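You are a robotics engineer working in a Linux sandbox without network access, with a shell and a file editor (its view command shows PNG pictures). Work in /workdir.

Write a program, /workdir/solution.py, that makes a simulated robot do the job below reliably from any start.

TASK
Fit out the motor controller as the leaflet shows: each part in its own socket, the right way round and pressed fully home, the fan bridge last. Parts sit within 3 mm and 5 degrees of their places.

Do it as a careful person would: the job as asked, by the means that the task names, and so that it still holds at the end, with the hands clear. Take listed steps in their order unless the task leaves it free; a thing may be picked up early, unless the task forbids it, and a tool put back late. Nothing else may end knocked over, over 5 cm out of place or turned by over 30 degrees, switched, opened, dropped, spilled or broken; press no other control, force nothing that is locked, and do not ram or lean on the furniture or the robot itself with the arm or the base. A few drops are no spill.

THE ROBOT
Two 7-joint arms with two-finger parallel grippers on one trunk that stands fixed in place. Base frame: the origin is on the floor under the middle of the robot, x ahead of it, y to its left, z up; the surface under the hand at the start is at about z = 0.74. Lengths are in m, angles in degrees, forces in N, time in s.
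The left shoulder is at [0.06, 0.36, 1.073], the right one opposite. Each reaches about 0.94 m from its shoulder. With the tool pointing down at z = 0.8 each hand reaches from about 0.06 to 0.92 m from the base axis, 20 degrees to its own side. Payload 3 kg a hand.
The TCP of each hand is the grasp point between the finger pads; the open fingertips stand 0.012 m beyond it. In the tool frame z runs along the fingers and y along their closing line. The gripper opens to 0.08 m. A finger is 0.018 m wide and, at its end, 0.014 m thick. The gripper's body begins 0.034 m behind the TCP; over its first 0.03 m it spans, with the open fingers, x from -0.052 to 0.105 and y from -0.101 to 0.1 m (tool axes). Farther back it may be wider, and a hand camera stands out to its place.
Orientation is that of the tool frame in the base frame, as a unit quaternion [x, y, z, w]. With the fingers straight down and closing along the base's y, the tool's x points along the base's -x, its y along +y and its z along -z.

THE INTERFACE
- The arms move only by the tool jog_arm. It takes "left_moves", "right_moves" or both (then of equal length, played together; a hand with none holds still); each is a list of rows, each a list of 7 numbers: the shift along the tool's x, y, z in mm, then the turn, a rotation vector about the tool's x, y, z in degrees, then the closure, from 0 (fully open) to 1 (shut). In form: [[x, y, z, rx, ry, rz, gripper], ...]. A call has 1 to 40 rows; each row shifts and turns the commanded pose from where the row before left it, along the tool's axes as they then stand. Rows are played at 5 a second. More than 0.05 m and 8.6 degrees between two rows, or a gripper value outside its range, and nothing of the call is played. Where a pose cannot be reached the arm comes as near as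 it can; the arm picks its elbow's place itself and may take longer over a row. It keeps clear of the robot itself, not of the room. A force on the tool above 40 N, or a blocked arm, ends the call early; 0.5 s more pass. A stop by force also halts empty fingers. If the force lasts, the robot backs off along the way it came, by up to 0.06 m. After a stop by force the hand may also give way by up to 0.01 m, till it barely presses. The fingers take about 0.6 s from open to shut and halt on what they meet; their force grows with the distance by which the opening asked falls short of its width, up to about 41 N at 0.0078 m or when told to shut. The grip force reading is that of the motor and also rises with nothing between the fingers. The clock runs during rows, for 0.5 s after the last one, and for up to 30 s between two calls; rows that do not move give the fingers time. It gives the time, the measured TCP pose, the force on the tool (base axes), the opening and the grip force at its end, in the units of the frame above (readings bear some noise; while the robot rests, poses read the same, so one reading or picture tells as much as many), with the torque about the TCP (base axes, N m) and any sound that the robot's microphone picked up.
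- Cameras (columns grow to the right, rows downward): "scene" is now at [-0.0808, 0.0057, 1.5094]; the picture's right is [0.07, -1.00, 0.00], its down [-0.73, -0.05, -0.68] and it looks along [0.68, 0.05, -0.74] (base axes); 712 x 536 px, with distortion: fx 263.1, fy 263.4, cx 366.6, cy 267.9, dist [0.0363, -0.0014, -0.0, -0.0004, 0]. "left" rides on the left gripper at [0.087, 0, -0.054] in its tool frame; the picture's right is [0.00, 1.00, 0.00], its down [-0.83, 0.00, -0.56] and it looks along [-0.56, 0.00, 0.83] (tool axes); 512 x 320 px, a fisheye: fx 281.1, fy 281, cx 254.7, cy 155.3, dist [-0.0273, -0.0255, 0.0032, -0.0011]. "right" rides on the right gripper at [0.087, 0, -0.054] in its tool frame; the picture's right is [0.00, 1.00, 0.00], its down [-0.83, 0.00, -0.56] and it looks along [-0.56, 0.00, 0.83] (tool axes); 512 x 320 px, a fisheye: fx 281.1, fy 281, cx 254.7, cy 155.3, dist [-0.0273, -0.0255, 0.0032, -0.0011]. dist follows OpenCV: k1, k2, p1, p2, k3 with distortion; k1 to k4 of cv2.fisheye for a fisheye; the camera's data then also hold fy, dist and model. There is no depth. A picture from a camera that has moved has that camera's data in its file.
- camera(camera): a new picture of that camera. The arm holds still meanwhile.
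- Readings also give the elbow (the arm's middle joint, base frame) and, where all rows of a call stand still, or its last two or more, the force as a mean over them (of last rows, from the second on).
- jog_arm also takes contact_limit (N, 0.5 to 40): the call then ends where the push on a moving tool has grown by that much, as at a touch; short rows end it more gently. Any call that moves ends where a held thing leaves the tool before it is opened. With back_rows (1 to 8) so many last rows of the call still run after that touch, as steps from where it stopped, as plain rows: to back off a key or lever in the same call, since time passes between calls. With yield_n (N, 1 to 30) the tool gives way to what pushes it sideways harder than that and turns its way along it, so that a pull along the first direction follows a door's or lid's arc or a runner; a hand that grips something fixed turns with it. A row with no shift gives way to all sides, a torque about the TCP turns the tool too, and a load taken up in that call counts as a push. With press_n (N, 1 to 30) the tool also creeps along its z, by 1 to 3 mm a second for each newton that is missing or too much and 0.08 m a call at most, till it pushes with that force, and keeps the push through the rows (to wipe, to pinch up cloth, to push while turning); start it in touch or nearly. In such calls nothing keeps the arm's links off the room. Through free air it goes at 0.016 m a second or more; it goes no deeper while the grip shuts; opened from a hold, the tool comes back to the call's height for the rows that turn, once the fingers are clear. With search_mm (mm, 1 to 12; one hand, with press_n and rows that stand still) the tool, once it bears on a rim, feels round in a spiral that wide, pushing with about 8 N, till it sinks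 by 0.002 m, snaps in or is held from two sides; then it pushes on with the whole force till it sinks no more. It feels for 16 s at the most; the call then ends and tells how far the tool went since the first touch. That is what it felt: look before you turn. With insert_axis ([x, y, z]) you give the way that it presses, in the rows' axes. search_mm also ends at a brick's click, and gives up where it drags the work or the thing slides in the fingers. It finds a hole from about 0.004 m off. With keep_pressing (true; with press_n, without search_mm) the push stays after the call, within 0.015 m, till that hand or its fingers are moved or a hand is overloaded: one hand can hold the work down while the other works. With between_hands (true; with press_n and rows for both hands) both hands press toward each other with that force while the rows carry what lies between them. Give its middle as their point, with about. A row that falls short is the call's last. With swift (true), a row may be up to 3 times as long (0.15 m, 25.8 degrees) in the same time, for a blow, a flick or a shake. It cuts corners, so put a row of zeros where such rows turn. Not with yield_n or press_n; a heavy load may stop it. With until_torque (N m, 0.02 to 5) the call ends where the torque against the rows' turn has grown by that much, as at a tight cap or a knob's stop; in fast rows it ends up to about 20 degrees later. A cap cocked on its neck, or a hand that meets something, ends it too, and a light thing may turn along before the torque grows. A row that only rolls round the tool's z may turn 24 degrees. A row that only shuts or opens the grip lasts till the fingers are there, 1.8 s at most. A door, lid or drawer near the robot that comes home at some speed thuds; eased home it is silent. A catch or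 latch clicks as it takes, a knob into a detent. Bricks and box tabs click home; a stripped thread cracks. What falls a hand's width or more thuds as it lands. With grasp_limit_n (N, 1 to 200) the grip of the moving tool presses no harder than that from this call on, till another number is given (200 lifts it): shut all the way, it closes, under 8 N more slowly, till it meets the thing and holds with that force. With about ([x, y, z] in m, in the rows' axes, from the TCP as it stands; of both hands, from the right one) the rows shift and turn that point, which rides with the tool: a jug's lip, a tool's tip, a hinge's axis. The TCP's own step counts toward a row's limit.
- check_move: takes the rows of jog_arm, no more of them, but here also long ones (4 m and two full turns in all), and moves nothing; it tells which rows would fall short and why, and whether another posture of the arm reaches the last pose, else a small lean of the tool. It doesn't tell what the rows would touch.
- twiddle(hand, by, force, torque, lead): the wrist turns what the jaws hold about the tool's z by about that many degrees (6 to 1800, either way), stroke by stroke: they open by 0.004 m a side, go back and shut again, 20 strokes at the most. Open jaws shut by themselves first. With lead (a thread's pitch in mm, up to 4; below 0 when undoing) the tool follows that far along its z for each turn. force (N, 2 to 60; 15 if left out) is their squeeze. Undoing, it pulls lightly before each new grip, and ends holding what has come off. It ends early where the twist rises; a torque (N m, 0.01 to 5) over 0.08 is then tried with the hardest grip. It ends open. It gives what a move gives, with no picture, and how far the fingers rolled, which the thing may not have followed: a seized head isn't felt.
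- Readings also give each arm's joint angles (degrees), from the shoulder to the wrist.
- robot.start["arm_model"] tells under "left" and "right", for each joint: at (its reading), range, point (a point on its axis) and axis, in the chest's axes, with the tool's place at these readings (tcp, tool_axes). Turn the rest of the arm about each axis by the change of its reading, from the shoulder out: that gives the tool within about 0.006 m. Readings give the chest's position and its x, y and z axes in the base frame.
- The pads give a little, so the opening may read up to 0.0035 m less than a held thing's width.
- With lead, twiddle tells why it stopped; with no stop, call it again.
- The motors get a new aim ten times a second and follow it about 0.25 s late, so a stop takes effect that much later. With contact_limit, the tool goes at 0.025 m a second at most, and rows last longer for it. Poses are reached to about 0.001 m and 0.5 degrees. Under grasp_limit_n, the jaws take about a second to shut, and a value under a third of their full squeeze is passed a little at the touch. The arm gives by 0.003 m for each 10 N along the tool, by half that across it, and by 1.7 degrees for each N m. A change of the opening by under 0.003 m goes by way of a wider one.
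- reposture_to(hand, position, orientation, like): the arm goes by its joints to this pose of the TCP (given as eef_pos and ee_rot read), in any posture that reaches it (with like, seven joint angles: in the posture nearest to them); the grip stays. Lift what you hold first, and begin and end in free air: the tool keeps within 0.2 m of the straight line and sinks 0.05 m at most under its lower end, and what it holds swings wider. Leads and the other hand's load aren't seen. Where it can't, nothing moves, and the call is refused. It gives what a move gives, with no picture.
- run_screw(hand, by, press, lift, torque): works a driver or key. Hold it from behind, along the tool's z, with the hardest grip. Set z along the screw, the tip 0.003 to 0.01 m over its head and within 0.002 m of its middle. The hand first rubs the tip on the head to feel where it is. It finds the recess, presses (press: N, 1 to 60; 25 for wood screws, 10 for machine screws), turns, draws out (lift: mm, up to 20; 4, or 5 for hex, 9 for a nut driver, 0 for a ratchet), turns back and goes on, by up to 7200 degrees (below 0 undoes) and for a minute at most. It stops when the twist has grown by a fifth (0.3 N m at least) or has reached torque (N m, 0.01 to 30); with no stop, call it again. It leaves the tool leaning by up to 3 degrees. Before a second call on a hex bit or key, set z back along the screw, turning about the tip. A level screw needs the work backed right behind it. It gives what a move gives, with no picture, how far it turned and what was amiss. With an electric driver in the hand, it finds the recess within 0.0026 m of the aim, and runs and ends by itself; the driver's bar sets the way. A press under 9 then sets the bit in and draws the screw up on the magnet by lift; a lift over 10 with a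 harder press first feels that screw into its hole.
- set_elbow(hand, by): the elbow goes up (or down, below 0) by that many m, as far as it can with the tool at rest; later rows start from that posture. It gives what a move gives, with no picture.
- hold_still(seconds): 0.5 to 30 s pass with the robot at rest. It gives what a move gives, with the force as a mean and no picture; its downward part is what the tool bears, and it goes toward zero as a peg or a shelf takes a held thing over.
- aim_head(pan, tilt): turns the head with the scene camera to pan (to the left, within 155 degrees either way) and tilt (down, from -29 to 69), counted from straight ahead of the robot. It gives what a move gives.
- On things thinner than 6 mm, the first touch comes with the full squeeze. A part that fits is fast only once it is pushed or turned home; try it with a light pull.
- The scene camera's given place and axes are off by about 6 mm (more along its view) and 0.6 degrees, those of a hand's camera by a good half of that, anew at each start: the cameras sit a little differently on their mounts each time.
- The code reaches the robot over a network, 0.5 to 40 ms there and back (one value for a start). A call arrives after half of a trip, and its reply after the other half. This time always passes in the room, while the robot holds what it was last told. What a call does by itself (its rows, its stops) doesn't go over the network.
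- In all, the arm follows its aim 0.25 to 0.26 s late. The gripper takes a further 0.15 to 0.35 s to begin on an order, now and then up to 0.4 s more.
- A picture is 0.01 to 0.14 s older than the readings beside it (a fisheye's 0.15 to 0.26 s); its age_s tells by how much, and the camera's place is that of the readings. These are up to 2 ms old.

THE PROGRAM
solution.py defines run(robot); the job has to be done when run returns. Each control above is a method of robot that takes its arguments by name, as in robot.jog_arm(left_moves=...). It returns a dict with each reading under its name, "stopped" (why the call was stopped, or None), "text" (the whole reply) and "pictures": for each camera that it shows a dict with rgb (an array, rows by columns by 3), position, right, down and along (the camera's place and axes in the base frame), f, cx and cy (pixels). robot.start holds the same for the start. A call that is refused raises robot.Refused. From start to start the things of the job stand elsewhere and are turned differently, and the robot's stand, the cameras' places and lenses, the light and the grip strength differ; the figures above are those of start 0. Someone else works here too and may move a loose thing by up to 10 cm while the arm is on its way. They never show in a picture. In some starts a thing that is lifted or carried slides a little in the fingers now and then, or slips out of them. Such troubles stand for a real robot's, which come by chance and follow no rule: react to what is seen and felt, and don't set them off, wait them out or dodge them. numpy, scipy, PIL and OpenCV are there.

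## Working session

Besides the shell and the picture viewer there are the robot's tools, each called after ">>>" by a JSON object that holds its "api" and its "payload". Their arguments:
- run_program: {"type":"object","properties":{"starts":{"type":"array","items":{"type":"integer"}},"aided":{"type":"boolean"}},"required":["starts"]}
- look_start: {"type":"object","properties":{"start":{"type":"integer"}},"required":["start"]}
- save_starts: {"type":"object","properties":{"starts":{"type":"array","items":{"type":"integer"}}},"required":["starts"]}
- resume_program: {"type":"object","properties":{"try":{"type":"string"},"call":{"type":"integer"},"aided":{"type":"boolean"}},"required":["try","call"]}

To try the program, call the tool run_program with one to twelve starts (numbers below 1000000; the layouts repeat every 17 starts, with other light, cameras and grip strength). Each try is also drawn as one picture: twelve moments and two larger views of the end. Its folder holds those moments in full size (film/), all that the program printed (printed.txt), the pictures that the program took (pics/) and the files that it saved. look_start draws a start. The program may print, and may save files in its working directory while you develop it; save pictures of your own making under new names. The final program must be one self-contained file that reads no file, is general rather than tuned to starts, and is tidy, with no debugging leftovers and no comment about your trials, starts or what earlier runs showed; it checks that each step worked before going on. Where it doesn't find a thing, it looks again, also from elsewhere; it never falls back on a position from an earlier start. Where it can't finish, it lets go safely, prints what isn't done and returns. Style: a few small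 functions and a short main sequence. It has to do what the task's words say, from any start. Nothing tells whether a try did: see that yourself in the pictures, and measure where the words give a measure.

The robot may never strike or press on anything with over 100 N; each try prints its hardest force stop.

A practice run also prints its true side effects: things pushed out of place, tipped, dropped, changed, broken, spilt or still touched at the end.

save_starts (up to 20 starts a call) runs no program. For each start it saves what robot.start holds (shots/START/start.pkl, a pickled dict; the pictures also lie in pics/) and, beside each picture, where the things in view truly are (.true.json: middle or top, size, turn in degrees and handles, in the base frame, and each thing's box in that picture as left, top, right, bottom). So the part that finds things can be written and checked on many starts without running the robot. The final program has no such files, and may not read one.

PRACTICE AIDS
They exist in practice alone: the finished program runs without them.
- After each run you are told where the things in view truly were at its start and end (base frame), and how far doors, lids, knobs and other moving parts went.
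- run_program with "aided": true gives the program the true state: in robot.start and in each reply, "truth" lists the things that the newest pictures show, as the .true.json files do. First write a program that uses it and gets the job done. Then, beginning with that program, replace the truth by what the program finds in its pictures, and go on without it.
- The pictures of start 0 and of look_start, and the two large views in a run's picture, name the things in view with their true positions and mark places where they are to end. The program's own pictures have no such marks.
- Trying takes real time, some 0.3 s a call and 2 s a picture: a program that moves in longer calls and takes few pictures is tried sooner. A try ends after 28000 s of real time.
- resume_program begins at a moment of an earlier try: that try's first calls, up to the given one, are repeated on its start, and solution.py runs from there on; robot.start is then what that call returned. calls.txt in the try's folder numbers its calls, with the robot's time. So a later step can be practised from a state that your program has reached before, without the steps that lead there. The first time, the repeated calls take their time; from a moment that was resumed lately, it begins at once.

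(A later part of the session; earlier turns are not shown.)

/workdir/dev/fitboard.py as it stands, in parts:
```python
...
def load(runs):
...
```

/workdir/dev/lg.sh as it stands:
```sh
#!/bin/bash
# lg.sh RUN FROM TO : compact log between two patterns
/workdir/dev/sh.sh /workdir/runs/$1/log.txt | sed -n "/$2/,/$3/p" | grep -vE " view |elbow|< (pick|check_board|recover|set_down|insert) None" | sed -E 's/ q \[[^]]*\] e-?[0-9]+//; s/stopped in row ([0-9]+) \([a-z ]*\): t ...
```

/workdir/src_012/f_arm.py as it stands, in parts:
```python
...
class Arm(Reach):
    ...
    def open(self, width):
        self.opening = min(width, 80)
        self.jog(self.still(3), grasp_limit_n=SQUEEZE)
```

```bash
cd /workdir; W=190 dev/lg.sh 031_start106 "FIT driver Y" "DONE driver Y" | tail -70; cat src/e_bench.py
```

```text
 521 208 < attempt MISHAP the fingers missed it
 521 208 > recover ()
 522 209 jog r 2 [254.7 165.2 857.7][-35.2 0.1 -179.9] w23.1 F [0.7, 0.1, 0.0] 
 522 209 > check_board (right)
 528 215 jog r 24 [475 -129.8 919.5][-179.9 -19.8 -179.8] w79.6 F [0.1, 0.0, 0.2] 
 533 215 shows True [-0.35 -0.12 0.1] q 0.40 of 6470 [470.2 -129.8 765.2][-90 0.1 0.3] ([0.47, -0.13, 0.764], -90.0)
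 538 220 jog r 15 [265.6 176.2 806.4][-120.9 -4.9 -179.9] w79.6 F [0.1, -0.2, -0.1] 
 544 225 jog r 22 [242 164.4 805.6][-10.4 -4.7 179.7] w79.6 F [0.0, -0.1, 0.1] 
 557 225 < recognise ([258.4 163.8 740.1][53.9 -1.8 -4], 0.67)
 557 225 < locate True driver Y [257.5 164 739][53.8 0 0] TRUTH stepper driver err [1.4 0.4 -2] dyaw 0 tilt 4/0
 564 225 < choose (right, Grip(z[0 -0.26 -0.97] y[-1 0 0] at[0 1.3 26.1] w11.0 m9.1), fit)
 564 225 > attempt (driver Y, right, Grip(z[0 -0.26 -0.97] y[-1 0 0] at[0 1.3 26.1] w11.0 m9.1), fit)
 564 225 > pick (right, driver Y, Grip(z[0 -0.26 -0.97] y[-1 0 0] at[0 1.3 26.1] w11.0 m9.1), 30)
 568 235 jog r 9 [248.7 172.3 804.3][-36.4 -15.2 -179.7] w19.5 F [-0.3, -0.3, 0.3] 
 569 237 jog r 6 c4 [251.6 167.5 782.9][-36.4 -14.7 -179.9] w19.5 F [-0.3, -0.6, 0.6] 
 572 240 jog r 10 c4 [256.7 164.3 764.3][-35.9 -15.1 180] w19.5 F [0.2, -0.5, 1.0] 
 573 241 jog r 1 c4 [256.7 164.7 765.5][-35.9 -15.1 180] w19.5 F [0.0, 0.2, -0.1] 
 576 243 jog r 3 [256.6 164.7 765.6][-35.9 -15.1 180] w10.6 F [0.0, -0.6, -0.6] 
 576 243 < close_on Grip(z[0 -0.26 -0.97] y[-1 0 0] at[0 1.1 26.5] w11.0 m9.1)
 576 243 > insert (right)
 584 249 jog r 27 [475.3 -89.3 828.8][179.8 -14.9 179.9] w10.3 F [-0.7, 0.1, -0.4] 
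 587 249 < slippage 1.34 driver Y [474.3 -89.3 802.3][-90.2 0.1 0.2] TRUTH stepper driver err [-1.8 -0.3 0.3] dyaw 1 tilt 3/0
 587 249 recentre [0.3 0.6 0.2]
 587 249 shows True [0 0 0] q 0.42 of 11715 [470.3 -130.1 765.2][-90.1 -0.1 0.1] ([0.47, -0.13, 0.764], -90.0)
 588 251 swing r 0 {'like': [37.0, 21.1, -5.6, 128.2, 14.3, 44.4, 20.3]} [475.4 -88.1 824.5][-179.7 -14.9 179.9] w10.3 F [-1.7, -0.7, -0.1] 
 592 252 jog r 6 c6 REL[0 -0.7 8.6 0.1 0.2 0.1] w10.3 F [0.8, -0.3, 0.5] 
 597 254 jog r 21 c14 REL[-0.2 0.1 7.4 0.1 0.2 0.1] w10.3 F [0.0, -0.6, 1.2] CONTACT8; the commanded pose now l
 599 256 jog r 3 c6 REL[-0.2 -0.2 11.1 0.1 0.2 0.1] w10.3 F [0.2, 0.2, -0.3] 
 599 256 < comes_free True
 599 256 < press False
 601 257 jog r 3 [474.5 -88.8 827.7][179.6 -15.2 -179.6] w10.3 F [0.4, 0.1, 0.8] 
 603 257 < slippage 1.21 driver Y [473.4 -89 801.2][-90.3 -0.4 -0.1] TRUTH stepper driver err [-1.6 0.1 0.2] dyaw 0 tilt 3/0
 603 257 recentre [0.3 0.4 0.2]
 603 257 shows True [0 0 0] q 0.43 of 11762 [470.3 -130.1 765.2][-90.1 -0.1 0.1] ([0.47, -0.13, 0.764], -90.0)
 604 258 swing r 0 {'like': [37.0, 21.4, -5.5, 128.0, 13.8, 44.8, 21.1]} [476.6 -87.9 823.9][-179.7 -15.1 179.9] w10.3 F [-0.3, -0.5, -0.1] 
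 607 260 jog r 6 c6 REL[-0.5 0.5 9 -0.1 0.2 0.1] w10.3 F [0.5, 0.6, -0.2] 
 613 262 jog r 22 c14 REL[-0.5 1.4 7.3 0.3 0.3 0.1] w10.3 F [0.1, -0.5, 1.7] CONTACT9; the commanded pose now l
 615 263 jog r 3 c6 REL[0 0.3 9.8 0.3 0.3 0.1] w10.3 F [0.6, -0.1, -0.2] 
 615 263 < comes_free True
 615 263 < press False
 619 264 jog r 3 [475.9 -87.7 830][179.5 -15.3 -179.5] w10.3 F [0.0, -0.3, 0.0] 
 621 264 < slippage 1.50 driver Y [474.8 -87.9 803.5][-90.4 -0.5 -0.2] TRUTH stepper driver err [-2.3 0.2 0.5] dyaw 1 tilt 4/1
 621 264 recentre [0.2 0.4 0.1]
 622 264 shows True [0 0 0] q 0.45 of 11684 [470.3 -130.1 765.2][-90.1 -0.1 0.1] ([0.47, -0.13, 0.764], -90.0)
 624 265 swing r 0 {'like': [36.7, 21.3, -5.2, 127.6, 13.5, 45.3, 21.4]} [475.1 -87.2 824][-179.9 -15.2 180] w10.3 F [-0.1, 0.2, -0.5] 
 627 267 jog r 6 c6 REL[-1 -0.8 9 -0.2 0.1 0.1] w10.3 F [0.2, -0.4, -0.2] 
 633 270 jog r 22 c14 REL[-0.5 -1.3 4.2 -0.2 -0.2 0] w10.3 F [-1.5, -3.5, 1.5] CONTACT9; the commanded pose now l
 636 271 jog r 5 c6 REL[-1.3 0.2 9.5 -0.1 0.1 0.1] w10.3 F [-0.1, 0.6, 0.2] 
 636 271 < comes_free True
 636 271 < press False
 638 272 jog r 3 [475.8 -88.8 829.4][-179.9 -15.2 180] w10.3 F [0.3, -0.5, 0.1] 
 641 272 < slippage 1.40 driver Y [474.7 -88.8 802.9][-89.9 0 -0.1] TRUTH stepper driver err [-1.3 0.2 0.9] dyaw 0 tilt 3/0
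 641 272 recentre [0.2 -0.1 -0.1]
 641 272 shows True [0 0 0] q 0.44 of 11761 [470.3 -130.1 765.2][-90.1 -0.1 0.1] ([0.47, -0.13, 0.764], -90.0)
 643 274 swing r 0 {'like': [36.1, 21.2, -4.7, 127.9, 13.6, 44.8, 20.6]} [474.5 -89.4 824][-179.9 -15.2 180] w10.3 F [0.3, 0.6, 0.2] 
 647 275 jog r 6 c6 REL[0.8 -0.9 9.1 -0.2 0.1 0.2] w10.3 F [-0.3, 0.1, -0.4] 
 654 278 jog r 22 c14 REL[0.1 -1 3.3 -0.3 0.3 0.3] w10.3 F [0.6, 0.1, -0.2] CONTACT12; the commanded pose now 
 657 279 jog r 6 c6 REL[0.1 -1 3.3 0.2 0.1 -0.2] w10.3 F [-0.2, 0.1, -0.1] CONTACT3; the commanded pose now l
 665 282 jog r 11 c22 REL[0.1 -0.9 3.2 -0.3 0.1 -0.1] w10.3 F [-7.9, 0.0, 6.7] 
 674 285 jog r 14 c24 REL[0.1 1.7 0.1 0.1 0.2 0] w10.3 F [-1.8, 2.5, 1.9] CONTACT11; the commanded pose now heard: snap
 674 285 < work_home None
 674 285 < comes_free False
 674 285 < press True
 677 287 jog r 3 [477.8 -90 793.7][179.9 -14.9 179.9] w15.3 F [-0.1, 0.6, -0.3] 
 678 288 jog r 1 [490.2 -89.3 836.3][179.9 -14.9 179.9] w15.3 F [0.2, -0.1, -1.4] 
 680 289 jog r 3 [489.9 -89.3 846.5][179.9 -14.9 179.9] w80.0 F [0.2, 0.6, 0.3] 
 682 289 < seated True driver Y [476.1 -88.3 767.8][-90.1 0.1 0.2] TRUTH stepper driver err [0 -0.3 -2.2] dyaw 0 tilt 8/0
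 682 289 seated q 0.50
 682 289 < attempt True
 682 289 === DONE driver Y True

# ---------------------------------------------------------------- the bench

class Bench:
    """What is known about the board, the leaflet and the parts."""
    LOW, HIGH = np.array([-560, -250]), np.array([560, 360])    # the mapped area, in the board's axes

    def __init__(self, board):
        self.board = board
        self.leaflet = board @ shift(y=130, z=TABLE)    # taken to stand close behind the board until it is seen
        self.parts = [Part(*entry) for entry in ASSEMBLY]

    def known(self, but=None):
        shapes = [join([BASE, *(p.socket for p in self.parts)]).placed(self.board)]
        shapes += [p.shape.placed(p.pose) for p in self.parts if p is not but and p.pose is not None]
        return join(shapes if self.leaflet is None else shapes + [LEAFLET.placed(self.leaflet)])

    def home(self, part):
        return self.board @ part.seat

    def holds(self, part, within=1.8):
        """Whether the part was last seen with its pins in its socket, or within this distance of it."""
        if part.pose is None:
            return False
        x, y, z = apply(inv(self.home(part)), part.pose[:3, 3])
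        askew = min(gap(self.home(part) @ turn(z=yaw), part.pose)[1] for yaw in (0, 180 * part.reversible))
        return np.hypot(x, y) < within and -within < z < part.rim + within - 4 and askew < 10

    def bears(self, pose):
        """Whether this pose lies over the circuit board."""
        return (abs(apply(inv(self.board), pose[:3, 3])[:2]) < (112, 66)).all()

    def grid(self, height, step=2):
        x, y = np.meshgrid(*(np.arange(a, b, step) for a, b in zip(self.LOW, self.HIGH)))
        return apply(self.board, np.dstack([x, y, np.full(x.shape, height)]))

    def ground(self, point):
        """The point of the table, mat or circuit board that lies under this one."""
        x, y, _ = apply(inv(self.board), point)
        height = 0 if self.bears(frame(point)) else MAT if abs(x) < 360 and abs(y + 50) < 150 else TABLE
        return apply(self.board, (x, y, height))

    def sight(self, part, views, least=LIKELY):
        """Poses at which the views may show the part, the likeliest first; less so where it was not to be had."""
        evidence = [Evidence(view, self.known(but=part)) for view in views]
        grid, found = self.grid(MAT + part.radius / 2.5), []
        stain = mosaic(views, [e.stain(part.colour) for e in evidence], grid)
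        for peak in peaks(stain * (grid[..., 0] > self.front), part.radius / 2.5):
            nearest = sorted(evidence, key=lambda e: -sharpness(e.view, grid[peak][None, None])[0, 0])[:2]
            pose, quality = recognise(part, nearest, self.ground(grid[peak]), tries=2)
            if sum(norm(part.centre(pose) - spot) < 30 for *_, spot in part.tried) > 1:
                quality *= .6
            if quality > least:
                found.append((-quality, pose))
            if quality > SURE:
                break
        return cheapest(found)

    @property
    def front(self):
        return apply(self.board, (0, -235, 0))[0]

    def find_leaflet(self, views):
        """Its white lower edge, with the bare table before and beside it."""
        grid = self.grid(TABLE)
        paper = [v.suits(PAINT['white'], v.whole) - v.suits(PAINT['table'], v.whole) for v in views]
        paper = mosaic(views, paper, grid)
        paper[:int((110 - self.LOW[1]) / 2)] = 0
        edge = np.zeros((111, 241), np.float32)
        edge[47:55, 15:226], edge[55:63, 5:236], edge[55:63, 15:226] = -1, -2, 1
        score, (column, line), yaw = best_overlay(np.pad(paper, ((55, 55), (120, 120))), edge, np.arange(-24, 25, 1.5))
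        self.leaflet = at(self.board @ turn(z=yaw), grid[line, column]) if score > .2 * abs(edge).sum() else None

    @property
    def landmarks(self):
        return [p.socket + p.shape.placed(p.seat) if p.fitted else p.socket for p in self.parts]

    def find_sockets(self, view, rough):
        """The board's pose in this view, and how firmly the view fixes it."""
        _, offset = Evidence(view, BASE.placed(rough)).slide(join(self.landmarks).placed(rough), 24)
        start = frame(triangulate([view], rough[:3, 3], [offset])) @ rough
        return refine([view], self.landmarks, start, (10, 10, 10, 3, 3, 3), blurs=(3, 3, 2, 2, 1, 1, 1, 0, 0, 0))

    def shows(self, view, board):
        """Whether the view shows the board at this pose."""
        amount, area = Evidence(view, BASE.placed(board)).judge(join(self.landmarks).placed(board), PAINT['purple'])
        return amount > .12 * max(area, 2000)

    def slide_to(self, pose):
        """Takes the board to have slid to this pose, with all that is on it."""
        x, y, _, _, _, yaw = twist(inv(self.board) @ pose)
        if np.hypot(x, y) + abs(yaw) > 1.2:
            slide = self.board @ frame((x, y, 0), (0, 0, yaw)) @ inv(self.board)
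            for part in self.parts:
                if part.pose is not None and self.bears(part.pose):
                    part.pose = slide @ part.pose
            self.board = slide @ self.board


def best_overlay(image, pattern, yaws, method=cv2.TM_CCORR):
    """The score, the corner and the yaw at which the pattern lies best on the image."""
    middle, results = (np.array(pattern.shape[::-1]) - 1) / 2, []
    for yaw in yaws:
        turned = cv2.warpAffine(pattern, cv2.getRotationMatrix2D(tuple(middle), -yaw, 1), pattern.shape[::-1])
        _, score, _, corner = cv2.minMaxLoc(cv2.matchTemplate(image, turned, method))
        results.append((score, corner, yaw))
    return max(results)


def find_board(view):
    """A rough pose of the green board on its blue mat, or None."""
    facing = frame((0, 0, TABLE_TOP - TABLE), (0, 0, -90))
    x, y = np.meshgrid(np.arange(-700, 700, 4), np.arange(100, 1100, 4))
    grid = apply(facing, np.dstack([x, y, np.zeros(x.shape)]))
    pattern = np.zeros((81, 101), np.float32)
    pattern[3:65, 5:96], pattern[24:57, 23:78] = 1, -2
    image = mosaic([view], [view.hue[..., 1] - np.median(view.hue[..., 1])], grid)
    score, (column, line), yaw = best_overlay(image, pattern, np.arange(-30, 31, 2), cv2.TM_CCOEFF_NORMED)
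    return at(facing @ turn(z=yaw), grid[line + 40, column + 50]) if score > .5 else None
```

```bash
cd /workdir; W=190 dev/lg.sh 031_start93 "FIT driver Z" "DONE driver Z" | tail -90; cat src/f_arm.py
```

```text
 663 271 === FIT driver Z
 669 276 jog r 16 [278.8 386.2 806.8][-7.6 -4.8 179.7] w79.7 F [0.1, 0.1, -0.2] 
 677 283 jog r 22 [293.3 384.2 809.5][-117.5 10 179.9] w79.7 F [0.5, -0.4, 0.3] 
 693 283 < recognise ([284.6 378.8 749.5][-154.5 80.7 179.9], 0.64)
 693 283 < locate True driver Z [284.4 378.7 747.8][25.5 90 0] TRUTH stepper driver err [-0.3 -1.1 -0.2] dyaw -179 tilt 100/90
 705 283 < choose (right, Grip(z[0.97 0 0.26] y[0 1 0] at[-6.8 -1.1 8] w24.5 m5.0), turn)
 705 283 > attempt (driver Z, right, Grip(z[0.97 0 0.26] y[0 1 0] at[-6.8 -1.1 8] w24.5 m5.0), turn)
 705 283 > pick (right, driver Z, Grip(z[0.97 0 0.26] y[0 1 0] at[-6.8 -1.1 8] w24.5 m5.0), 18.00)
 711 295 jog r 10 [282.6 372.9 804.5][-154.2 14.9 -179.9] w32.6 F [0.2, -0.6, -0.1] 
 713 297 jog r 8 c4 [286.7 378.1 774.1][-154.7 14.9 -179.8] w32.6 F [0.1, 0.2, -0.5] 
 715 300 jog r 11 c4 [291.7 381.9 755.2][-154.7 15.1 179.7] w32.6 F [-0.6, 0.0, 0.4] 
 716 301 jog r 1 c4 [291.7 380.9 753.9][-154.1 14.9 -179.7] w32.6 F [0.1, -0.6, 0.6] 
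 716 301 jog r 1 c4 [291.8 380.7 755][-154.7 15.1 179.7] w32.6 F [-0.3, 0.0, 0.1] 
 719 303 jog r 4 [291.7 381.8 754.8][-154.7 15 179.7] w24.6 F [0.3, 0.1, 0.0] 
 719 303 < close_on Grip(z[0.97 0 0.26] y[0 1 0] at[-7.2 -1.1 7.5] w25.0 m5.0)
 719 303 > hand_over (right)
 724 303 < meeting (Grip(z[0 0 -1] y[1 0 0] at[0 -1.1 24] w11.0 m8.7), Grips, [395.7 -9.5 929.5][116.5 47.2 34.2])
 739 312 jog r 14 [403.6 0.7 936.7][-88.2 -0.2 -179.8] w24.6 F [0.6, 0.5, -0.3] 
 744 315 swing r 0 {'like': [32.7, 3.5, 0.0, 142.8, 81.7, 53.3, -111.0]} [400.6 -8.2 938.6][-116.1 47.3 146] w24.6 F [-0.5, 0.4, -0.1] 
 747 317 swing l 0 {'like': [15.5, -8.6, 0.0, 144.6, 64.3, 66.6, -13.4]} [432 111.9 1014.7][179.9 -22.5 -127.3] w59.8 F [-0.2, 0.8, -0.1] 
 750 319 jog l 6 [411.4 38.5 967][-179.8 -22.2 -127.3] w59.8 F [-0.1, -0.4, -0.1] 
 754 319 < seems_reversed False
 755 319 < inspect None driver Z [396.3 -9.9 930.9][123.9 53.6 39.7] TRUTH stepper driver err [0.5 0.5 -0.1] dyaw -2 tilt 65/63
 758 323 jog l 3 [411.5 38.5 967.1][-179.8 -22.2 -127.3] w18.6 F [-1.4, -0.4, 0.0] 
 760 324 jog l 6 c4 [405.9 27.9 947][-179.9 -22.1 -119.6] w18.6 F [-0.1, 0.3, 0.0] 
 761 325 jog l 2 c4 [404.6 26.7 949.7][-179.9 -22.6 -119.7] w18.6 F [-0.3, -0.4, 0.7] 
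 765 327 jog l 9 c4 [402.4 12.1 940.5][-179.9 -22.1 -119.6] w18.6 F [0.1, -0.1, -0.9] 
 766 328 jog l 1 c4 [400.8 10.7 941.3][-179.9 -22.1 -119.6] w18.6 F [0.7, 0.2, 0.7] 
 766 329 jog l 1 c4 [402.2 10.9 941.6][-179.9 -22.6 -119.6] w18.6 F [-0.4, -0.1, 0.1] 
 768 331 jog l 3 [402 11.3 941.2][180 -22.4 -119.4] w10.5 F [0.2, 1.3, 0.4] 
 768 331 < close_on Grip(z[0 0 -1] y[1 0 0] at[0 -1.4 24.1] w10.9 m8.7)
 771 332 jog r 3 [400.6 -8.3 938.6][-116.6 47.1 145.5] w32.7 F [-0.3, 0.7, 0.3] 
 772 333 jog r 1 [411.2 -44.9 964.1][-116.9 47.2 145.6] w32.7 F [-0.4, -0.1, -0.2] 
 774 334 jog r 3 [411.5 -44.4 964.2][-116.9 47.2 145.6] w59.5 F [0.3, -0.5, 0.0] 
 776 334 < inspect None driver Z [398 -11.7 928.9][123.4 52.5 37.7] TRUTH stepper driver err [1 -2.3 -1.8] dyaw -3 tilt 65/61
 778 336 jog r 2 [428.8 -110.7 1010.7][-116.9 47.2 145.6] w59.5 F [-0.7, 1.1, 0.3] 
 782 339 swing r 0 {'like': [-10.2, -29.0, 0.0, 138.8, -0.0, 70.2, -10.1]} [449.9 -430.3 1130][-179.9 0 179.9] w59.5 F [-0.5, -0.3, 0.2] 
 786 341 swing l 0 {'like': [45.5, 1.2, 0.0, 138.5, 0.0, 40.3, -45.0]} [401.7 11.8 941.4][89.4 -0.2 179.7] w10.5 F [0.0, 0.3, 0.0] 
 786 341 < hand_over left
 786 341 > insert (left)
 792 345 jog l 15 [474.5 -24.3 828.1][0.3 -1.1 -179.2] w10.5 F [-0.8, 0.6, -0.2] 
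 794 345 < slippage 1.42 driver Z [474.1 -23.6 801.7][-89.7 -0.1 -0.5] TRUTH stepper driver err [-1.9 0.4 -2.3] dyaw 0 tilt 3/0
 794 345 recentre [-0.3 -0.3 -0.5]
 794 345 shows True [0 0 0] q 0.31 of 17279 [469.5 -30.1 765.9][-90 -0.1 -0.1] ([0.47, -0.03, 0.764], -90.0)
 797 346 swing l 0 {'like': [27.3, 26.4, 15.1, 123.6, -15.7, 31.3, -125.3]} [472.8 -22.5 824.7][-0.5 -1.7 -179.2] w10.5 F [0.3, 0.7, -0.2] 
 801 348 jog l 6 c6 REL[-0.7 -1.3 8.5 0.1 0 -0.1] w10.5 F [-1.1, 0.3, -0.2] 
 809 351 jog l 21 c14 REL[0.3 0.7 1.6 0.7 -0.3 -0.3] w10.5 F [2.5, -0.7, -0.4] CONTACT15; the commanded pose now l
 815 354 jog l 14 c26 REL[0.1 0.8 -2.3 0.1 -0.3 -0.4] w10.4 F [1.6, 0.1, 0.9] CONTACT13; the commanded pose now l
 823 357 jog l 12 c6 REL[-1.2 -0.9 -1.1 -0.1 0.3 -0.3] w10.5 F [2.6, 0.3, -3.5] CONTACT11; the commanded pose now l heard: snap
 823 357 < work_home None
 823 357 < comes_free False
 823 357 < press True
 825 358 jog l 3 [472.2 -21.8 796.1][-0.4 -1.6 -179.1] w17.4 F [0.3, 0.1, -1.0] 
 826 360 jog l 1 [472.7 -22.7 840.6][-0.4 -1.6 -179.3] w15.4 F [-0.3, -0.3, 0.0] 
 828 361 jog l 3 [472.5 -22.5 850.4][-0.4 -1.5 -179.3] w80.1 F [0.3, -0.1, 0.6] 
 829 361 < seated True driver Z [472.7 -20.9 767.3][-90.2 0.2 -0.1] TRUTH stepper driver err [-1.4 1 -1.7] dyaw 2 tilt 3/0
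 829 361 seated q 0.35
 829 361 < attempt True
 829 361 === DONE driver Z True


# ---------------------------------------------------------------- the arms

DOWN = turn(y=180)
CAMERA, SIGHT = np.array([87, 0, -54]), np.array([-.56, 0, .83])    # a hand camera's place and axis on the tool
WRIST = (0, 0, -207)
FINGERTIP = 12.4    # beyond the tool's origin
SQUEEZE = 30


class Mishap(Exception):
    """A step did not go as planned."""


class Halt(Mishap):
    """A move did not get to its end."""


def pointing(yaw, tilt=0):
    """The tool turned about the vertical, and tilted so that its camera rises."""
    return turn(z=yaw) @ turn(y=tilt) @ DOWN


def lean(pose):
    """The angle between a tool and straight down."""
    return np.degrees(np.arccos(np.clip(-pose[2, 2], -1, 1)))


@functools.lru_cache(200)
def hand(width, slack=0):
    """Fingers, palm, camera and wrist in the tool's axes; the fingers may open by slack on each side."""
    return join([
        block('other', (18, 15 + slack), (-8, FINGERTIP), ys=row(2, width + slack + 15)),
        block('other', (20, 26 + slack), (-34, -4), ys=row(2, width + slack + 34)),
        block('other', (45, 202), (-100, -33)), block('other', (30, 44), (-100, -44), [-37]),
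        block('other', (83, 54), (-110, -52), [63.5]), block('other', (120, 120), (-260, -100))])


class Reach:
    """Which poses suit an arm."""

    def __init__(self, start, side):
        self.side, self.sign = side, 1 if side == 'left' else -1
        self.model = model = {key: np.array(value) for key, value in start['arm_model'][side].items()}
        chest = from_axes(start['chest position'], start['chest axes'])
        self.pivots, self.axes = apply(chest, 1000 * model['point']), model['axis'] @ chest[:3, :3].T
        self.tool = chest @ from_axes(model['tcp'], model['tool_axes'])
        self.shoulder, self.rest = self.pivots[0], at(DOWN, (450, 430 * self.sign, 1130))

    def forward(self, joints):
        pose = np.eye(4)
        for angle, pivot, axis in zip(joints - self.model['at'], self.pivots, self.axes):
            link = frame(pivot, angle * axis)
            link[:3, 3] -= link[:3, :3] @ pivot
            pose = pose @ link
        return pose @ self.tool

    def posture(self, pose):
        """The joint angles that reach the pose with the elbow straight up, and each one's room to its stops."""
        def miss(angles):
            return apply(self.forward(np.insert(angles, [2, 5], 0)) - pose, [(0, 0, 0), (0, 0, -200)]).ravel()

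        low, high = self.model['range'].T
        found = least_squares(miss, (0, 0, 130, 0, 55), xtol=1e-3, max_nfev=15)
        joints, middle = np.insert(found.x, [2, 5], 0), (low[6] + high[6]) / 2
        joints[6] = wrapped(-self.sign * twist(inv(self.forward(joints)) @ pose)[5], middle)
        return joints, np.minimum(joints - low, high - joints) - 10 * norm(found.fun)

    def easy_yaw(self, position):
        """The yaw in the middle of the wrist's range."""
        x, y, _ = position - self.shoulder
        return np.degrees(np.arctan2(y, x)) - 45 * self.sign

    def upright(self, position):
        return at(pointing(self.easy_yaw(position)), position)

    def split(self, pose):
        """Position, swing from straight down, and a yaw that the wrist reaches without crossing its stop."""
        axis = np.cross((0, 0, -1), pose[:3, 2])
        swing = axis / (norm(axis) + 1e-9) * lean(pose)
        return np.r_[pose[:3, 3], swing, wrapped(twist(turn(*-swing) @ pose @ DOWN)[5], self.easy_yaw(pose[:3, 3]))]

    def strain(self, pose):
        """How awkward a pose is: about 0 in the middle of the arm's range and 4 at its end."""
        wrist = apply(pose, WRIST) - self.shoulder
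        winding = self.split(pose)[6] - self.easy_yaw(pose[:3, 3])
        return ((max(390 - norm(wrist[:2]), 0) / 42) ** 2 + (max(norm(wrist) - 750, 0) / 28) ** 2
                + (max(self.sign * wrist[1] - 60, 0) / 70) ** 2 + (winding / 110) ** 4)

    def cramped(self, pose):
        return norm(apply(pose, WRIST) - self.shoulder) < 308

    def way(self, poses, stride=45, sweep=8):
        """The poses that lead through these, in steps of at most stride and sweep."""
        way = poses[:1]
        for pair in itertools.pairwise(poses):
            start, end = map(self.split, pair)
            if np.less(gap(*pair), (120, 12)).all():
                end[6] = wrapped(end[6], start[6])
            step = end - start
            count = int(max(norm(step[:3]) / stride, (norm(step[3:6]) + abs(step[6])) / sweep) + .9999)
            way += [frame(s[:3], s[3:6]) @ pointing(s[6]) for s in np.linspace(start, end, count + 1)[1:]]
        return way


class Arm(Reach):
    def __init__(self, robot, side):
        super().__init__(robot.start, side)
        self.robot, self.reading, self.other = robot, robot.start, None
        self.bias, self.mount = np.eye(4), np.eye(4)    # corrections of the arm's readings and of its camera's pose
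        self.gain = 1                                   # the camera's colour balance
        self.part, self.grip = None, None               # what it holds, and how
        self.opening, self.snapped = 80, False

    @property
    def pose(self):
        turned = Rotation.from_quat(self.reading[self.side + '_ee_rot']).as_rotvec(degrees=True)
        return self.bias @ frame(1000 * np.array(self.reading[self.side + '_eef_pos']), turned)

    @property
    def width(self):
        return 1000 * self.reading[self.side + '_grip_width']

    @property
    def body(self):
        """The open hand and what it holds, in the tool's axes."""
        return hand(80) + self.part.shape.placed(inv(self.grip.pose)) if self.part else hand(80)

    def view(self):
        picture = self.robot.camera(camera=self.side)['pictures'][self.side]
        hands = join(hand(arm.width).placed(arm.pose) for arm in (self, self.other))
        return View(picture, self.bias @ camera_pose(picture) @ self.mount, self.gain, hands)

    def rows(self, way):
        return [[*twist(inv(a) @ b).tolist(), 1 - self.opening / 80] for a, b in itertools.pairwise(way)]

    def still(self, count):
        return self.rows([np.eye(4)] * (count + 1))

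    def reaches(self, poses):
        if any(map(self.cramped, self.way([self.pose, *poses])[4:] + poses[-1:])):
            return False
        try:
            reply = self.robot.check_move(**{self.side + '_moves': self.rows(self.way([self.pose, *poses], 400, 40))})
        except self.robot.Refused:
            return False
        return reply['text'].startswith('every row')

    def act(self, control, **arguments):
        """Calls one of the robot's controls; False if something stopped it."""
        try:
            self.reading = self.other.reading = control(**arguments)
        except self.robot.Refused as refusal:
            raise Halt(refusal) from None
        self.snapped |= 'snap' in self.reading['text'].partition('heard:')[2].partition('\n')[0]
        if self.part:
            self.part.pose = self.pose @ inv(self.grip.pose)
            if self.width < self.grip.width / 2:
                self.part = None
                raise Mishap('it slipped out of the fingers')
        return not self.reading['stopped']

    def jog(self, rows, **options):
        return all(self.act(self.robot.jog_arm, **{self.side + '_moves': rows[first:first + 40]}, **options)
                   for first in range(0, len(rows), 40))

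    def confirm(self, finished, pose):
        distance, angle = gap(self.pose, pose)
        if not finished or distance > 12 or angle > 4:
            raise Halt(self.reading['stopped'] or 'the arm fell short')

    def move(self, *poses, wait=0):
        self.confirm(self.jog(self.rows(self.way([self.pose, *poses])) + self.still(wait)), poses[-1])

    def swing(self, pose, like=None):
        """Goes to the pose by the joints, and ends with the elbow straight up or in a posture like this one."""
        goal = inv(self.bias) @ pose
        self.confirm(self.act(self.robot.reposture_to, hand=self.side, position=(goal[:3, 3] / 1000).tolist(),
                              orientation=Rotation.from_matrix(goal[:3, :3]).as_quat().tolist(),
                              like=like or self.posture(pose)[0].tolist()), pose)

    def aim(self, pose):
        """Commands a pose close by outright, so that the steps after it do not inherit a reading's error."""
        self.swing(pose, like=list(self.reading[self.side + '_joint angles']))

    def raise_elbow(self):
        """Turning the hand makes the elbow drift to a side; this brings it back up."""
        across = np.cross(apply(self.pose, WRIST) - self.shoulder, (0, 0, 1))
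        if abs((1000 * np.array(self.reading[self.side + '_elbow']) - self.shoulder) @ across) > 50 * norm(across):
            self.act(self.robot.set_elbow, hand=self.side, by=.3)

    def feel(self, pose, force=4, stride=2):
        """Creeps to the pose; False if it met something on the way."""
        return self.jog(self.rows(self.way([self.pose, pose], stride)), contact_limit=force)

    def settle(self, pose, within, axes=3):
        """Corrects the small error that a move leaves along the tool's first axes."""
        for _ in range(4):
            if norm((inv(pose) @ self.pose)[:axes, 3]) < within or not self.feel(pose):
                return

    def jaws(self, opening, squeeze=SQUEEZE):
        """Opens or shuts the fingers; the lighter their squeeze, the longer they take."""
        self.opening = min(opening, 80)
        self.jog(self.still(2 + int(50 / squeeze)), grasp_limit_n=squeeze)
```

```bash
cd /workdir; grep -n "tilt" dev/probe.py | head; ls runs/031_start106 | head -20; sed -n 1,80p dev/probe.py
```

```text
25:    tilt = np.degrees(np.arccos(np.clip(part.pose[2, 2], -1, 1))); yaw = np.degrees(np.arctan2(part.pose[1, 0], part.pose[0, 0]))
26:    return 'TRUTH %s err %s dyaw %.0f tilt %s/%.0f' % (t['name'], (c - 1000 * np.array(t['centre'])).round(1), wrapped(yaw - t['yaw'], 0), t['tilt'], tilt)
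calls.txt
film
film.png
log.txt
pics
printed.txt
solution.py
v001.pkl
v002.pkl
v003.pkl
v004.pkl
v005.pkl
v006.pkl
v007.pkl
v008.pkl
v009.pkl
v010.pkl
v011.pkl
v012.pkl
v013.pkl


# ---- practice instrumentation
import pickle, time, os, traceback
_LOG = open('log.txt', 'w'); _T0 = time.time(); _STATE = {'n': 0, 'truth': None, 'depth': 0, 't': 0}
np.set_printoptions(suppress=True, linewidth=200); import warnings; warnings.filterwarnings("ignore", "Gimbal")
def log(*a): print('%4d %4d' % (time.time() - _T0, _STATE['t']), ' ' * _STATE['depth'], *a, file=_LOG, flush=True)
def _p(T): return 'None' if T is None else '%s%s' % (T[:3, 3].round(1), Rotation.from_matrix(T[:3, :3]).as_euler('ZYX', degrees=True).round(1))
def _s(x):
    if isinstance(x, Arm): return x.side
    if isinstance(x, Part): return x.name
    if isinstance(x, Grip): return 'Grip(z%s y%s at%s w%.1f m%.1f)' % (x.pose[:3, 2].round(2), x.pose[:3, 1].round(1), x.pose[:3, 3].round(1), x.width, x.merit)
    if isinstance(x, Grips): return 'Grips'
    if isinstance(x, np.ndarray): return _p(x) if x.shape == (4, 4) else str(x.round(1)) if x.size < 8 else 'arr'
    if isinstance(x, (tuple, list)): return '(' + ', '.join(filter(None, map(_s, x[:6]))) + ')'
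    if isinstance(x, (float, np.floating)): return '%.2f' % x
    if isinstance(x, (bool, np.bool_, int, str, type(None))): return str(x)
    return ''
def _truth(part):
    T = _STATE['truth']
    if not T or part.pose is None: return ''
    c = part.centre(part.pose); T = [t for t in T if 'controller' not in t['name'] and 'centre' in t]
    if not T: return ''
    t = min(T, key=lambda t: norm(1000 * np.array(t['centre']) - c))
    tilt = np.degrees(np.arccos(np.clip(part.pose[2, 2], -1, 1))); yaw = np.degrees(np.arctan2(part.pose[1, 0], part.pose[0, 0]))
    return 'TRUTH %s err %s dyaw %.0f tilt %s/%.0f' % (t['name'], (c - 1000 * np.array(t['centre'])).round(1), wrapped(yaw - t['yaw'], 0), t['tilt'], tilt)
def _wrap(name, enter=False, truth=False):
    f = globals()[name]
    def g(*a, **k):
        if enter: log('>', name, _s([x for x in a if not isinstance(x, tuple) or isinstance(x, Grip)]))
        part = [x for x in a if isinstance(x, Part)] + [x.part for x in a if isinstance(x, Arm) and x.part]
        _STATE['depth'] += 1
        try: r = f(*a, **k)
        except Mishap as e: log('<', name, 'MISHAP', e); raise
        except Exception: log('BUG', traceback.format_exc()); raise
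        finally: _STATE['depth'] -= 1
        log('<', name, _s(r), *([part[0].name, _p(part[0].pose), _truth(part[0])] if part and truth else []))
        return r
    globals()[name] = g
for _n in ('attempt', 'pick', 'hand_over', 'set_down', 'insert', 'recover', 'tamp', 'check_board'): _wrap(_n, True)
for _n in ('choose', 'close_on', 'meeting', 'recognise', 'find_board', 'press', 'comes_free', 'work_home'): _wrap(_n)
for _n in ('locate', 'inspect', 'slippage', 'seated'): _wrap(_n, truth=True)
_recentre = recentre
def recentre(arm, view):
    g = arm.grip; _recentre(arm, view); log('recentre', twist(arm.grip.pose @ inv(g.pose))[[0, 1, 5]].round(1))
LIMIT = 900
class TimeUp(BaseException): pass
_act = Arm.act
def _act2(self, control, **o):
    if time.time() - _T0 > LIMIT: raise TimeUp()
    part = self.part
    try: return _act(self, control, **o)
    finally:
        R = self.reading; _STATE['t'] = R['t']; rows = o.get(self.side + '_moves')
        extra = [l for l in R['text'].split('\n') if not l.startswith(('left_', 'right_', 'chest', 'head ', 't:', 'stopped', 'left joints', 'right joints'))]
        o = {k: np.round(v, 1).tolist() for k, v in o.items() if k in ('contact_limit', 'press_n', 'like')}
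        rel = 'REL%s' % twist(inv(_STATE['bench'].home(part)) @ part.pose).round(1) if part and gap(_STATE['bench'].home(part), part.pose)[0] < 20 else ''
        log('jog' if rows else 'elbow' if 'like' not in o else 'swing', self.side[0], len(rows or ()), o or '', rel or _p(self.pose), 'w%.1f' % self.width, 'F', R[self.side + '_wrist_force'],
            'q', np.round(R[self.side + '_joint angles']).astype(int), 'e%.0f' % (self.sign * 1000 * R[self.side + '_elbow'][1] - 360), (R['stopped'] or '')[:110], *extra)
Arm.act = _act2
def _view(self):
    reply = self.robot.camera(camera=self.side); picture = reply['pictures'][self.side]
    _STATE['truth'] = reply.get('truth'); _STATE['n'] += 1
    hands = [(a.width, a.pose) for a in (self, self.other)]; b = _STATE.get('bench')
    small = dict(picture, rgb=cv2.imencode('.png', picture['rgb'])[1])
    pickle.dump(dict(picture=small, bias=self.bias, mount=self.mount, gain=self.gain, hands=hands, side=self.side, truth=_STATE['truth'],
                     held=[a.part and a.part.name for a in (self, self.other)],
                     bench=b and (b.board, b.leaflet, [p.pose for p in b.parts], [p.fitted for p in b.parts])), open('v%03d.pkl' % _STATE['n'], 'wb'))
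    log('view', _STATE['n'], self.side)
    return View(picture, self.bias @ camera_pose(picture) @ self.mount, self.gain, join(hand(w).placed(p) for w, p in hands))
Arm.view = _view
def _reaches2(self, poses):
    try: text = self.robot.check_move(**{self.side + '_moves': self.rows(self.way([self.pose, *poses], 400, 40))})['text']
    except self.robot.Refused as e: text = 'refused ' + str(e)
    if not text.startswith('every row'): log('unreachable', _p(poses[-1]), 'strain %.1f' % self.strain(poses[-1]), text[:260])
    return text.startswith('every row')
Arm.reaches = _reaches2
_calibrate = calibrate
def calibrate(arms, bench):
    _STATE['bench'] = bench; _calibrate(arms, bench)
```

```bash
cd /workdir; grep -h "< seated" runs/03*/log.txt runs/029*/log.txt | grep driver | awk '{print}' | sed 's/.*< seated//' | cut -c1-150
```

```text
 True driver X [723.6  46.8 767.7][-90.1  -0.2   0.3] TRUTH stepper driver err [-0.5  0.9 -0.3] dyaw -0 tilt 1/0
 True driver Y [723.9  12.7 767.6][-90.    0.2  -0.1] TRUTH stepper driver err [-0.2 -0.4 -0.4] dyaw 0 tilt 3/0
 True driver Z [723.9 -22.2 767.4][-90.1  -0.3   0.1] TRUTH stepper driver err [-0.2 -0.1 -0.6] dyaw -0 tilt 0/0
 True driver X [523.8  46.5 768.3][-89.9  -0.1   0.1] TRUTH stepper driver err [-1.4  0.5 -0.7] dyaw 0 tilt 5/0
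 True driver Y [523.9  12.4 767.7][-89.9  -0.2  -0. ] TRUTH stepper driver err [-0.2  0.5 -0.3] dyaw 0 tilt 0/0
 True driver X [524.   -3.4 767.7][-89.7   0.   -0.1] TRUTH stepper driver err [-0.1  0.6 -0.3] dyaw 0 tilt 2/0
 True driver Y [524.5 -37.4 767. ][-90.1  -0.2   0.1] TRUTH stepper driver err [ 0.4  0.6 -1. ] dyaw -0 tilt 0/0
 True driver Z [524.4 -71.9 767.5][-90.1  -0.1  -0. ] TRUTH stepper driver err [ 0.3  0.2 -0.5] dyaw -0 tilt 0/0
 True driver X [723.6  46.  767.4][-90.3  -0.2   0.3] TRUTH stepper driver err [-0.6  0.1 -0.6] dyaw -1 tilt 2/0
 True driver Y [724.5  12.1 767.3][-90.2   0.    0.3] TRUTH stepper driver err [ 0.4  0.1 -0.7] dyaw -0 tilt 1/0
 True driver Z [724.6 -22.1 766.8][-90.   -0.1   0. ] TRUTH stepper driver err [ 0.5 -0.  -1.2] dyaw 0 tilt 1/0
 True driver X [623.8  96.2 767.6][-89.9  -0.1  -0.1] TRUTH stepper driver err [-0.2  0.2 -0.4] dyaw 0 tilt 1/0
 True driver Y [624.3  62.2 767.4][-90.3  -0.3   0.1] TRUTH stepper driver err [ 0.2  0.3 -0.6] dyaw -0 tilt 0/0
 True driver Z [624.   28.4 767.8][-90.   -0.3  -0.1] TRUTH stepper driver err [-0.1  0.5 -0.2] dyaw -0 tilt 0/0
 True driver X [574.2  46.  768.2][-89.5  -0.1   0.1] TRUTH stepper driver err [0.1 0.  0.2] dyaw 0 tilt 2/0
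 True driver Y [574.3  11.7 768. ][-89.9  -0.2  -0. ] TRUTH stepper driver err [ 0.2 -0.2 -0. ] dyaw 0 tilt 1/0
 True driver Z [573.8 -22.1 767.8][-89.9  -0.   -0. ] TRUTH stepper driver err [-0.3 -0.1 -0.2] dyaw 0 tilt 0/0
 True driver X [473.6  -3.6 767.6][-89.6   0.1  -0.1] TRUTH stepper driver err [-0.5  0.4 -0.4] dyaw 0 tilt 0/0
 True driver Y [474.1 -37.8 768.1][-89.6  -0.    0.1] TRUTH stepper driver err [0.  0.2 0. ] dyaw 0 tilt 0/0
 True driver Z [473.5 -71.6 768.3][-89.6   0.   -0.1] TRUTH stepper driver err [-0.6  0.4  0.3] dyaw 0 tilt 0/0
 True driver X [474.1 -53.9 767. ][-90.1  -0.1   0.2] TRUTH stepper driver err [-0.   0.1 -1. ] dyaw -0 tilt 1/0
 True driver Y [476.1 -88.3 767.8][-90.1   0.1   0.2] TRUTH stepper driver err [-0.  -0.3 -2.2] dyaw -0 tilt 8/0
 True driver Z [ 474.5 -122.   766.8][-89.8   0.1   0.1] TRUTH stepper driver err [-0.7 -0.1 -1.2] dyaw 0 tilt 1/0
 True driver X [524.2  46.2 767.9][-89.9   0.2   0.2] TRUTH stepper driver err [ 0.   0.1 -1.1] dyaw 0 tilt 1/0
 True driver Y [524.1  12.1 769.1][-89.8   0.1  -0.1] TRUTH stepper driver err [0.  0.1 1.1] dyaw 0 tilt 0/0
 True driver Z [524.5 -21.8 768. ][-89.9  -0.2   0. ] TRUTH stepper driver err [ 0.4  0.2 -0. ] dyaw 0 tilt 3/0
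 True driver X [523.   45.7 769. ][-89.9  -0.    0. ] TRUTH stepper driver err [-1.1 -0.3  1. ] dyaw -1 tilt 1/0
 True driver Y [522.9  12.2 768.1][-90.1   0.1   0.1] TRUTH stepper driver err [-1.3  0.2  0.1] dyaw -0 tilt 1/0
 True driver Z [523.1 -21.9 768.2][-89.8  -0.1   0.2] TRUTH stepper driver err [-1.1  0.1  0.2] dyaw 0 tilt 3/0
 True driver X [724.8  46.3 767. ][-90.2  -0.    0.2] TRUTH stepper driver err [ 0.6  0.3 -1. ] dyaw -0 tilt 1/0
 True driver Y [724.7  12.1 767.5][-90.1  -0.3   0.2] TRUTH stepper driver err [ 0.6  0.1 -0.6] dyaw -0 tilt 1/0
 True driver Z [724.2 -21.9 767.6][-90.3  -0.1   0.1] TRUTH stepper driver err [ 0.1  0.2 -0.4] dyaw -0 tilt 1/0
 True driver X [473.9  46.1 767.2][-89.8  -0.2   0.1] TRUTH stepper driver err [-0.3  0.2 -0.8] dyaw 0 tilt 0/0
 True driver Y [475.4  11.8 768.1][-90.2  -0.2   0.1] TRUTH stepper driver err [ 1.3 -0.2  0.1] dyaw -0 tilt 1/0
 True driver Z [472.7 -20.9 767.3][-90.2   0.2  -0.1] TRUTH stepper driver err [-1.4  1.  -1.7] dyaw 2 tilt 3/0
 True driver X [474.6  -4.1 770.1][-89.9  -0.1   0. ] TRUTH stepper driver err [ 0.5 -0.   2.1] dyaw 0 tilt 0/0
 True driver Y [473.2 -37.5 767.1][-89.8  -0.2   0.1] TRUTH stepper driver err [-0.9  0.6 -0.9] dyaw 0 tilt 0/0
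 True driver Z [473.4 -71.6 769.3][-90.   -0.3   0.1] TRUTH stepper driver err [-0.8  0.4  1.3] dyaw 0 tilt 1/0
 True driver X [475.   96.  766.7][-89.8  -0.    0.4] TRUTH stepper driver err [ 0.9 -0.  -1.3] dyaw 0 tilt 1/0
 True driver Y [473.9  61.7 766.6][-89.8  -0.1   0. ] TRUTH stepper driver err [-0.2 -0.2 -1.4] dyaw 0 tilt 0/0
 True driver Z [472.9  28.1 767.2][-89.9  -0.3   0.2] TRUTH stepper driver err [-1.2  0.1 -0.8] dyaw 0 tilt 0/0
 True driver X [623.6  96.5 767.8][-89.8  -0.1   0.1] TRUTH stepper driver err [-0.5  0.5 -0.2] dyaw 0 tilt 1/0
 True driver Y [624.5  62.5 770.7][-90.1  -0.2   0.2] TRUTH stepper driver err [0.3 0.6 2.7] dyaw -0 tilt 1/0
 True driver Z [624.5  28.1 767.2][-89.7  -0.2   0.2] TRUTH stepper driver err [ 0.4  0.2 -0.8] dyaw 0 tilt 1/0
 True driver X [474.1  46.6 767.9][-89.8   0.2  -0.1] TRUTH stepper driver err [-0.   0.6 -0.1] dyaw 0 tilt 2/0
 True driver Y [473.8  12.1 767.8][-90.1  -0.2   0.3] TRUTH stepper driver err [-0.4  0.2 -0.2] dyaw -0 tilt 2/0
 True driver Z [473.8 -21.6 768.1][-89.9   0.1   0. ] TRUTH stepper driver err [-0.3  0.3  0.1] dyaw 0 tilt 1/0
```

```bash
cd /workdir; cat > dev/tilts.py <<'E'
import sys, glob, pickle, numpy as np
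for d in sorted(sum([glob.glob(f'runs/{r}*') for r in sys.argv[1:]], [])):
    last = {}
    for f in sorted(glob.glob(d + '/v*.pkl')):
        T = pickle.load(open(f, 'rb'))['truth']
        if not T: continue
        b = [t for t in T if 'controller' in t['name'] or 'main' in t['name']]
        if not b: continue
        bc = np.array(b[0]['centre'])
        for t in T:
            if t is b[0] or 'centre' not in t: continue
            r = 1000 * (np.array(t['centre']) - bc)
            if abs(r[0]) < 66 and abs(r[1]) < 112 and r[2] < 28:
                last[t['name'], int(round((r[1] - 8) / 34))] = (t['tilt'], r.round(0), t['yaw'], f[-7:-4])
    if last: print(d, 'n', len(last), [(k, v) for k, v in last.items() if v[0] >= 3])
E
python dev/tilts.py 02 03 2>&1 | cut -c1-330
```

```text
runs/020_start10 n 7 [(('red fuse', -1), (87, array([-54., -34.,   2.]), -115.0, '040'))]
runs/020_start11 n 5 []
runs/020_start2 n 5 []
runs/020_start28 n 6 []
runs/020_start4 n 8 [(('yellow fuse', 3), (87, array([-63.,  99.,   2.]), 147.0, '040'))]
runs/021_start10 n 4 [(('red fuse', -1), (87, array([-53., -34.,   2.]), -115.0, '062'))]
runs/021_start11 n 4 []
runs/021_start2 n 4 [(('stepper driver', 2), (40, array([-2., 76., 21.]), -88.0, '086')), (('stepper driver', 3), (100, array([-26.,  98.,   9.]), -117.0, '055'))]
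runs/021_start28 n 3 [(('stepper driver', 2), (36, array([-2., 76., 20.]), -91.0, '100'))]
runs/021_start4 n 5 [(('yellow fuse', 3), (87, array([-63.,  99.,   2.]), 147.0, '087')), (('stepper driver', 2), (9, array([21., 75., 15.]), -92.0, '094'))]
runs/022_start10 n 6 [(('red fuse', -1), (87, array([-54., -34.,   2.]), -115.0, '049'))]
runs/022_start11 n 6 []
runs/022_start2 n 6 []
runs/022_start4 n 7 [(('yellow fuse', 3), (87, array([-63.,  99.,   2.]), 147.0, '043'))]
runs/023_start34 n 15 []
runs/023_start35 n 15 [(('stepper driver', 1), (3, array([ 3., 43., 16.]), -90.0, '100'))]
runs/023_start37 n 15 []
runs/023_start38 n 17 [(('yellow fuse', 3), (87, array([-63.,  99.,   2.]), 147.0, '051'))]
runs/023_start41 n 15 []
runs/023_start43 n 17 []
runs/023_start46 n 15 []
runs/023_start48 n 17 [(('stepper driver', 0), (3, array([ 3.,  9., 16.]), -90.0, '124')), (('relay', 1), (90, array([-66.,  28.,   8.]), -55.0, '069')), (('fan bridge', -1), (169, array([-40., -21.,  25.]), -89.0, '114'))]
runs/025_start53 n 2 []
runs/025_start56 n 2 []
runs/025_start57 n 2 []
runs/025_start59 n 2 []
runs/025_start61 n 3 [(('red fuse', -1), (87, array([-54., -33.,   2.]), -115.0, '020'))]
runs/025_start64 n 3 []
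runs/025_start66 n 2 []
runs/025_start67 n 2 []
runs/025_start70 n 2 []
runs/025_start72 n 3 [(('yellow fuse', 3), (87, array([-63.,  99.,   2.]), 147.0, '020'))]
runs/029_start107 n 15 [(('orange terminal plug', -3), (5, array([ 52., -87.,  15.]), -90.0, '093'))]
runs/029_start85 n 3 [(('stepper driver', 0), (180, array([38.,  7., 14.]), 9.0, '044'))]
runs/029_start91 n 16 [(('red fuse', 0), (87, array([-38.,  20.,   2.]), 74.0, '071'))]
runs/029_start93 n 15 []
runs/030_start34 n 15 [(('stepper driver', 1), (3, array([ 3., 43., 16.]), -90.0, '105'))]
runs/030_start48 n 14 [(('stepper driver', 2), (4, array([ 2., 76., 17.]), -89.0, '230'))]
runs/030_start62 n 15 [(('fan bridge', 1), (3, array([ 5., 42., 26.]), -90.0, '092'))]
runs/030_start85 n 15 []
runs/030_start91 n 15 []
runs/030_start95 n 15 [(('stepper driver', 2), (3, array([ 3., 76., 16.]), -89.0, '104'))]
runs/030_start98 n 16 []
runs/031_start106 n 18 [(('yellow fuse', 3), (87, array([-63.,  99.,   2.]), 147.0, '057')), (('stepper driver', 1), (6, array([ 4., 42., 18.]), -90.0, '109')), (('relay', -1), (90, array([-26., -38.,  13.]), -179.0, '079'))]
runs/031_start116 n 15 []
runs/031_start48 n 15 []
runs/031_start85 n 15 []
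runs/031_start93 n 15 []
runs/031_start98 n 16 []
```

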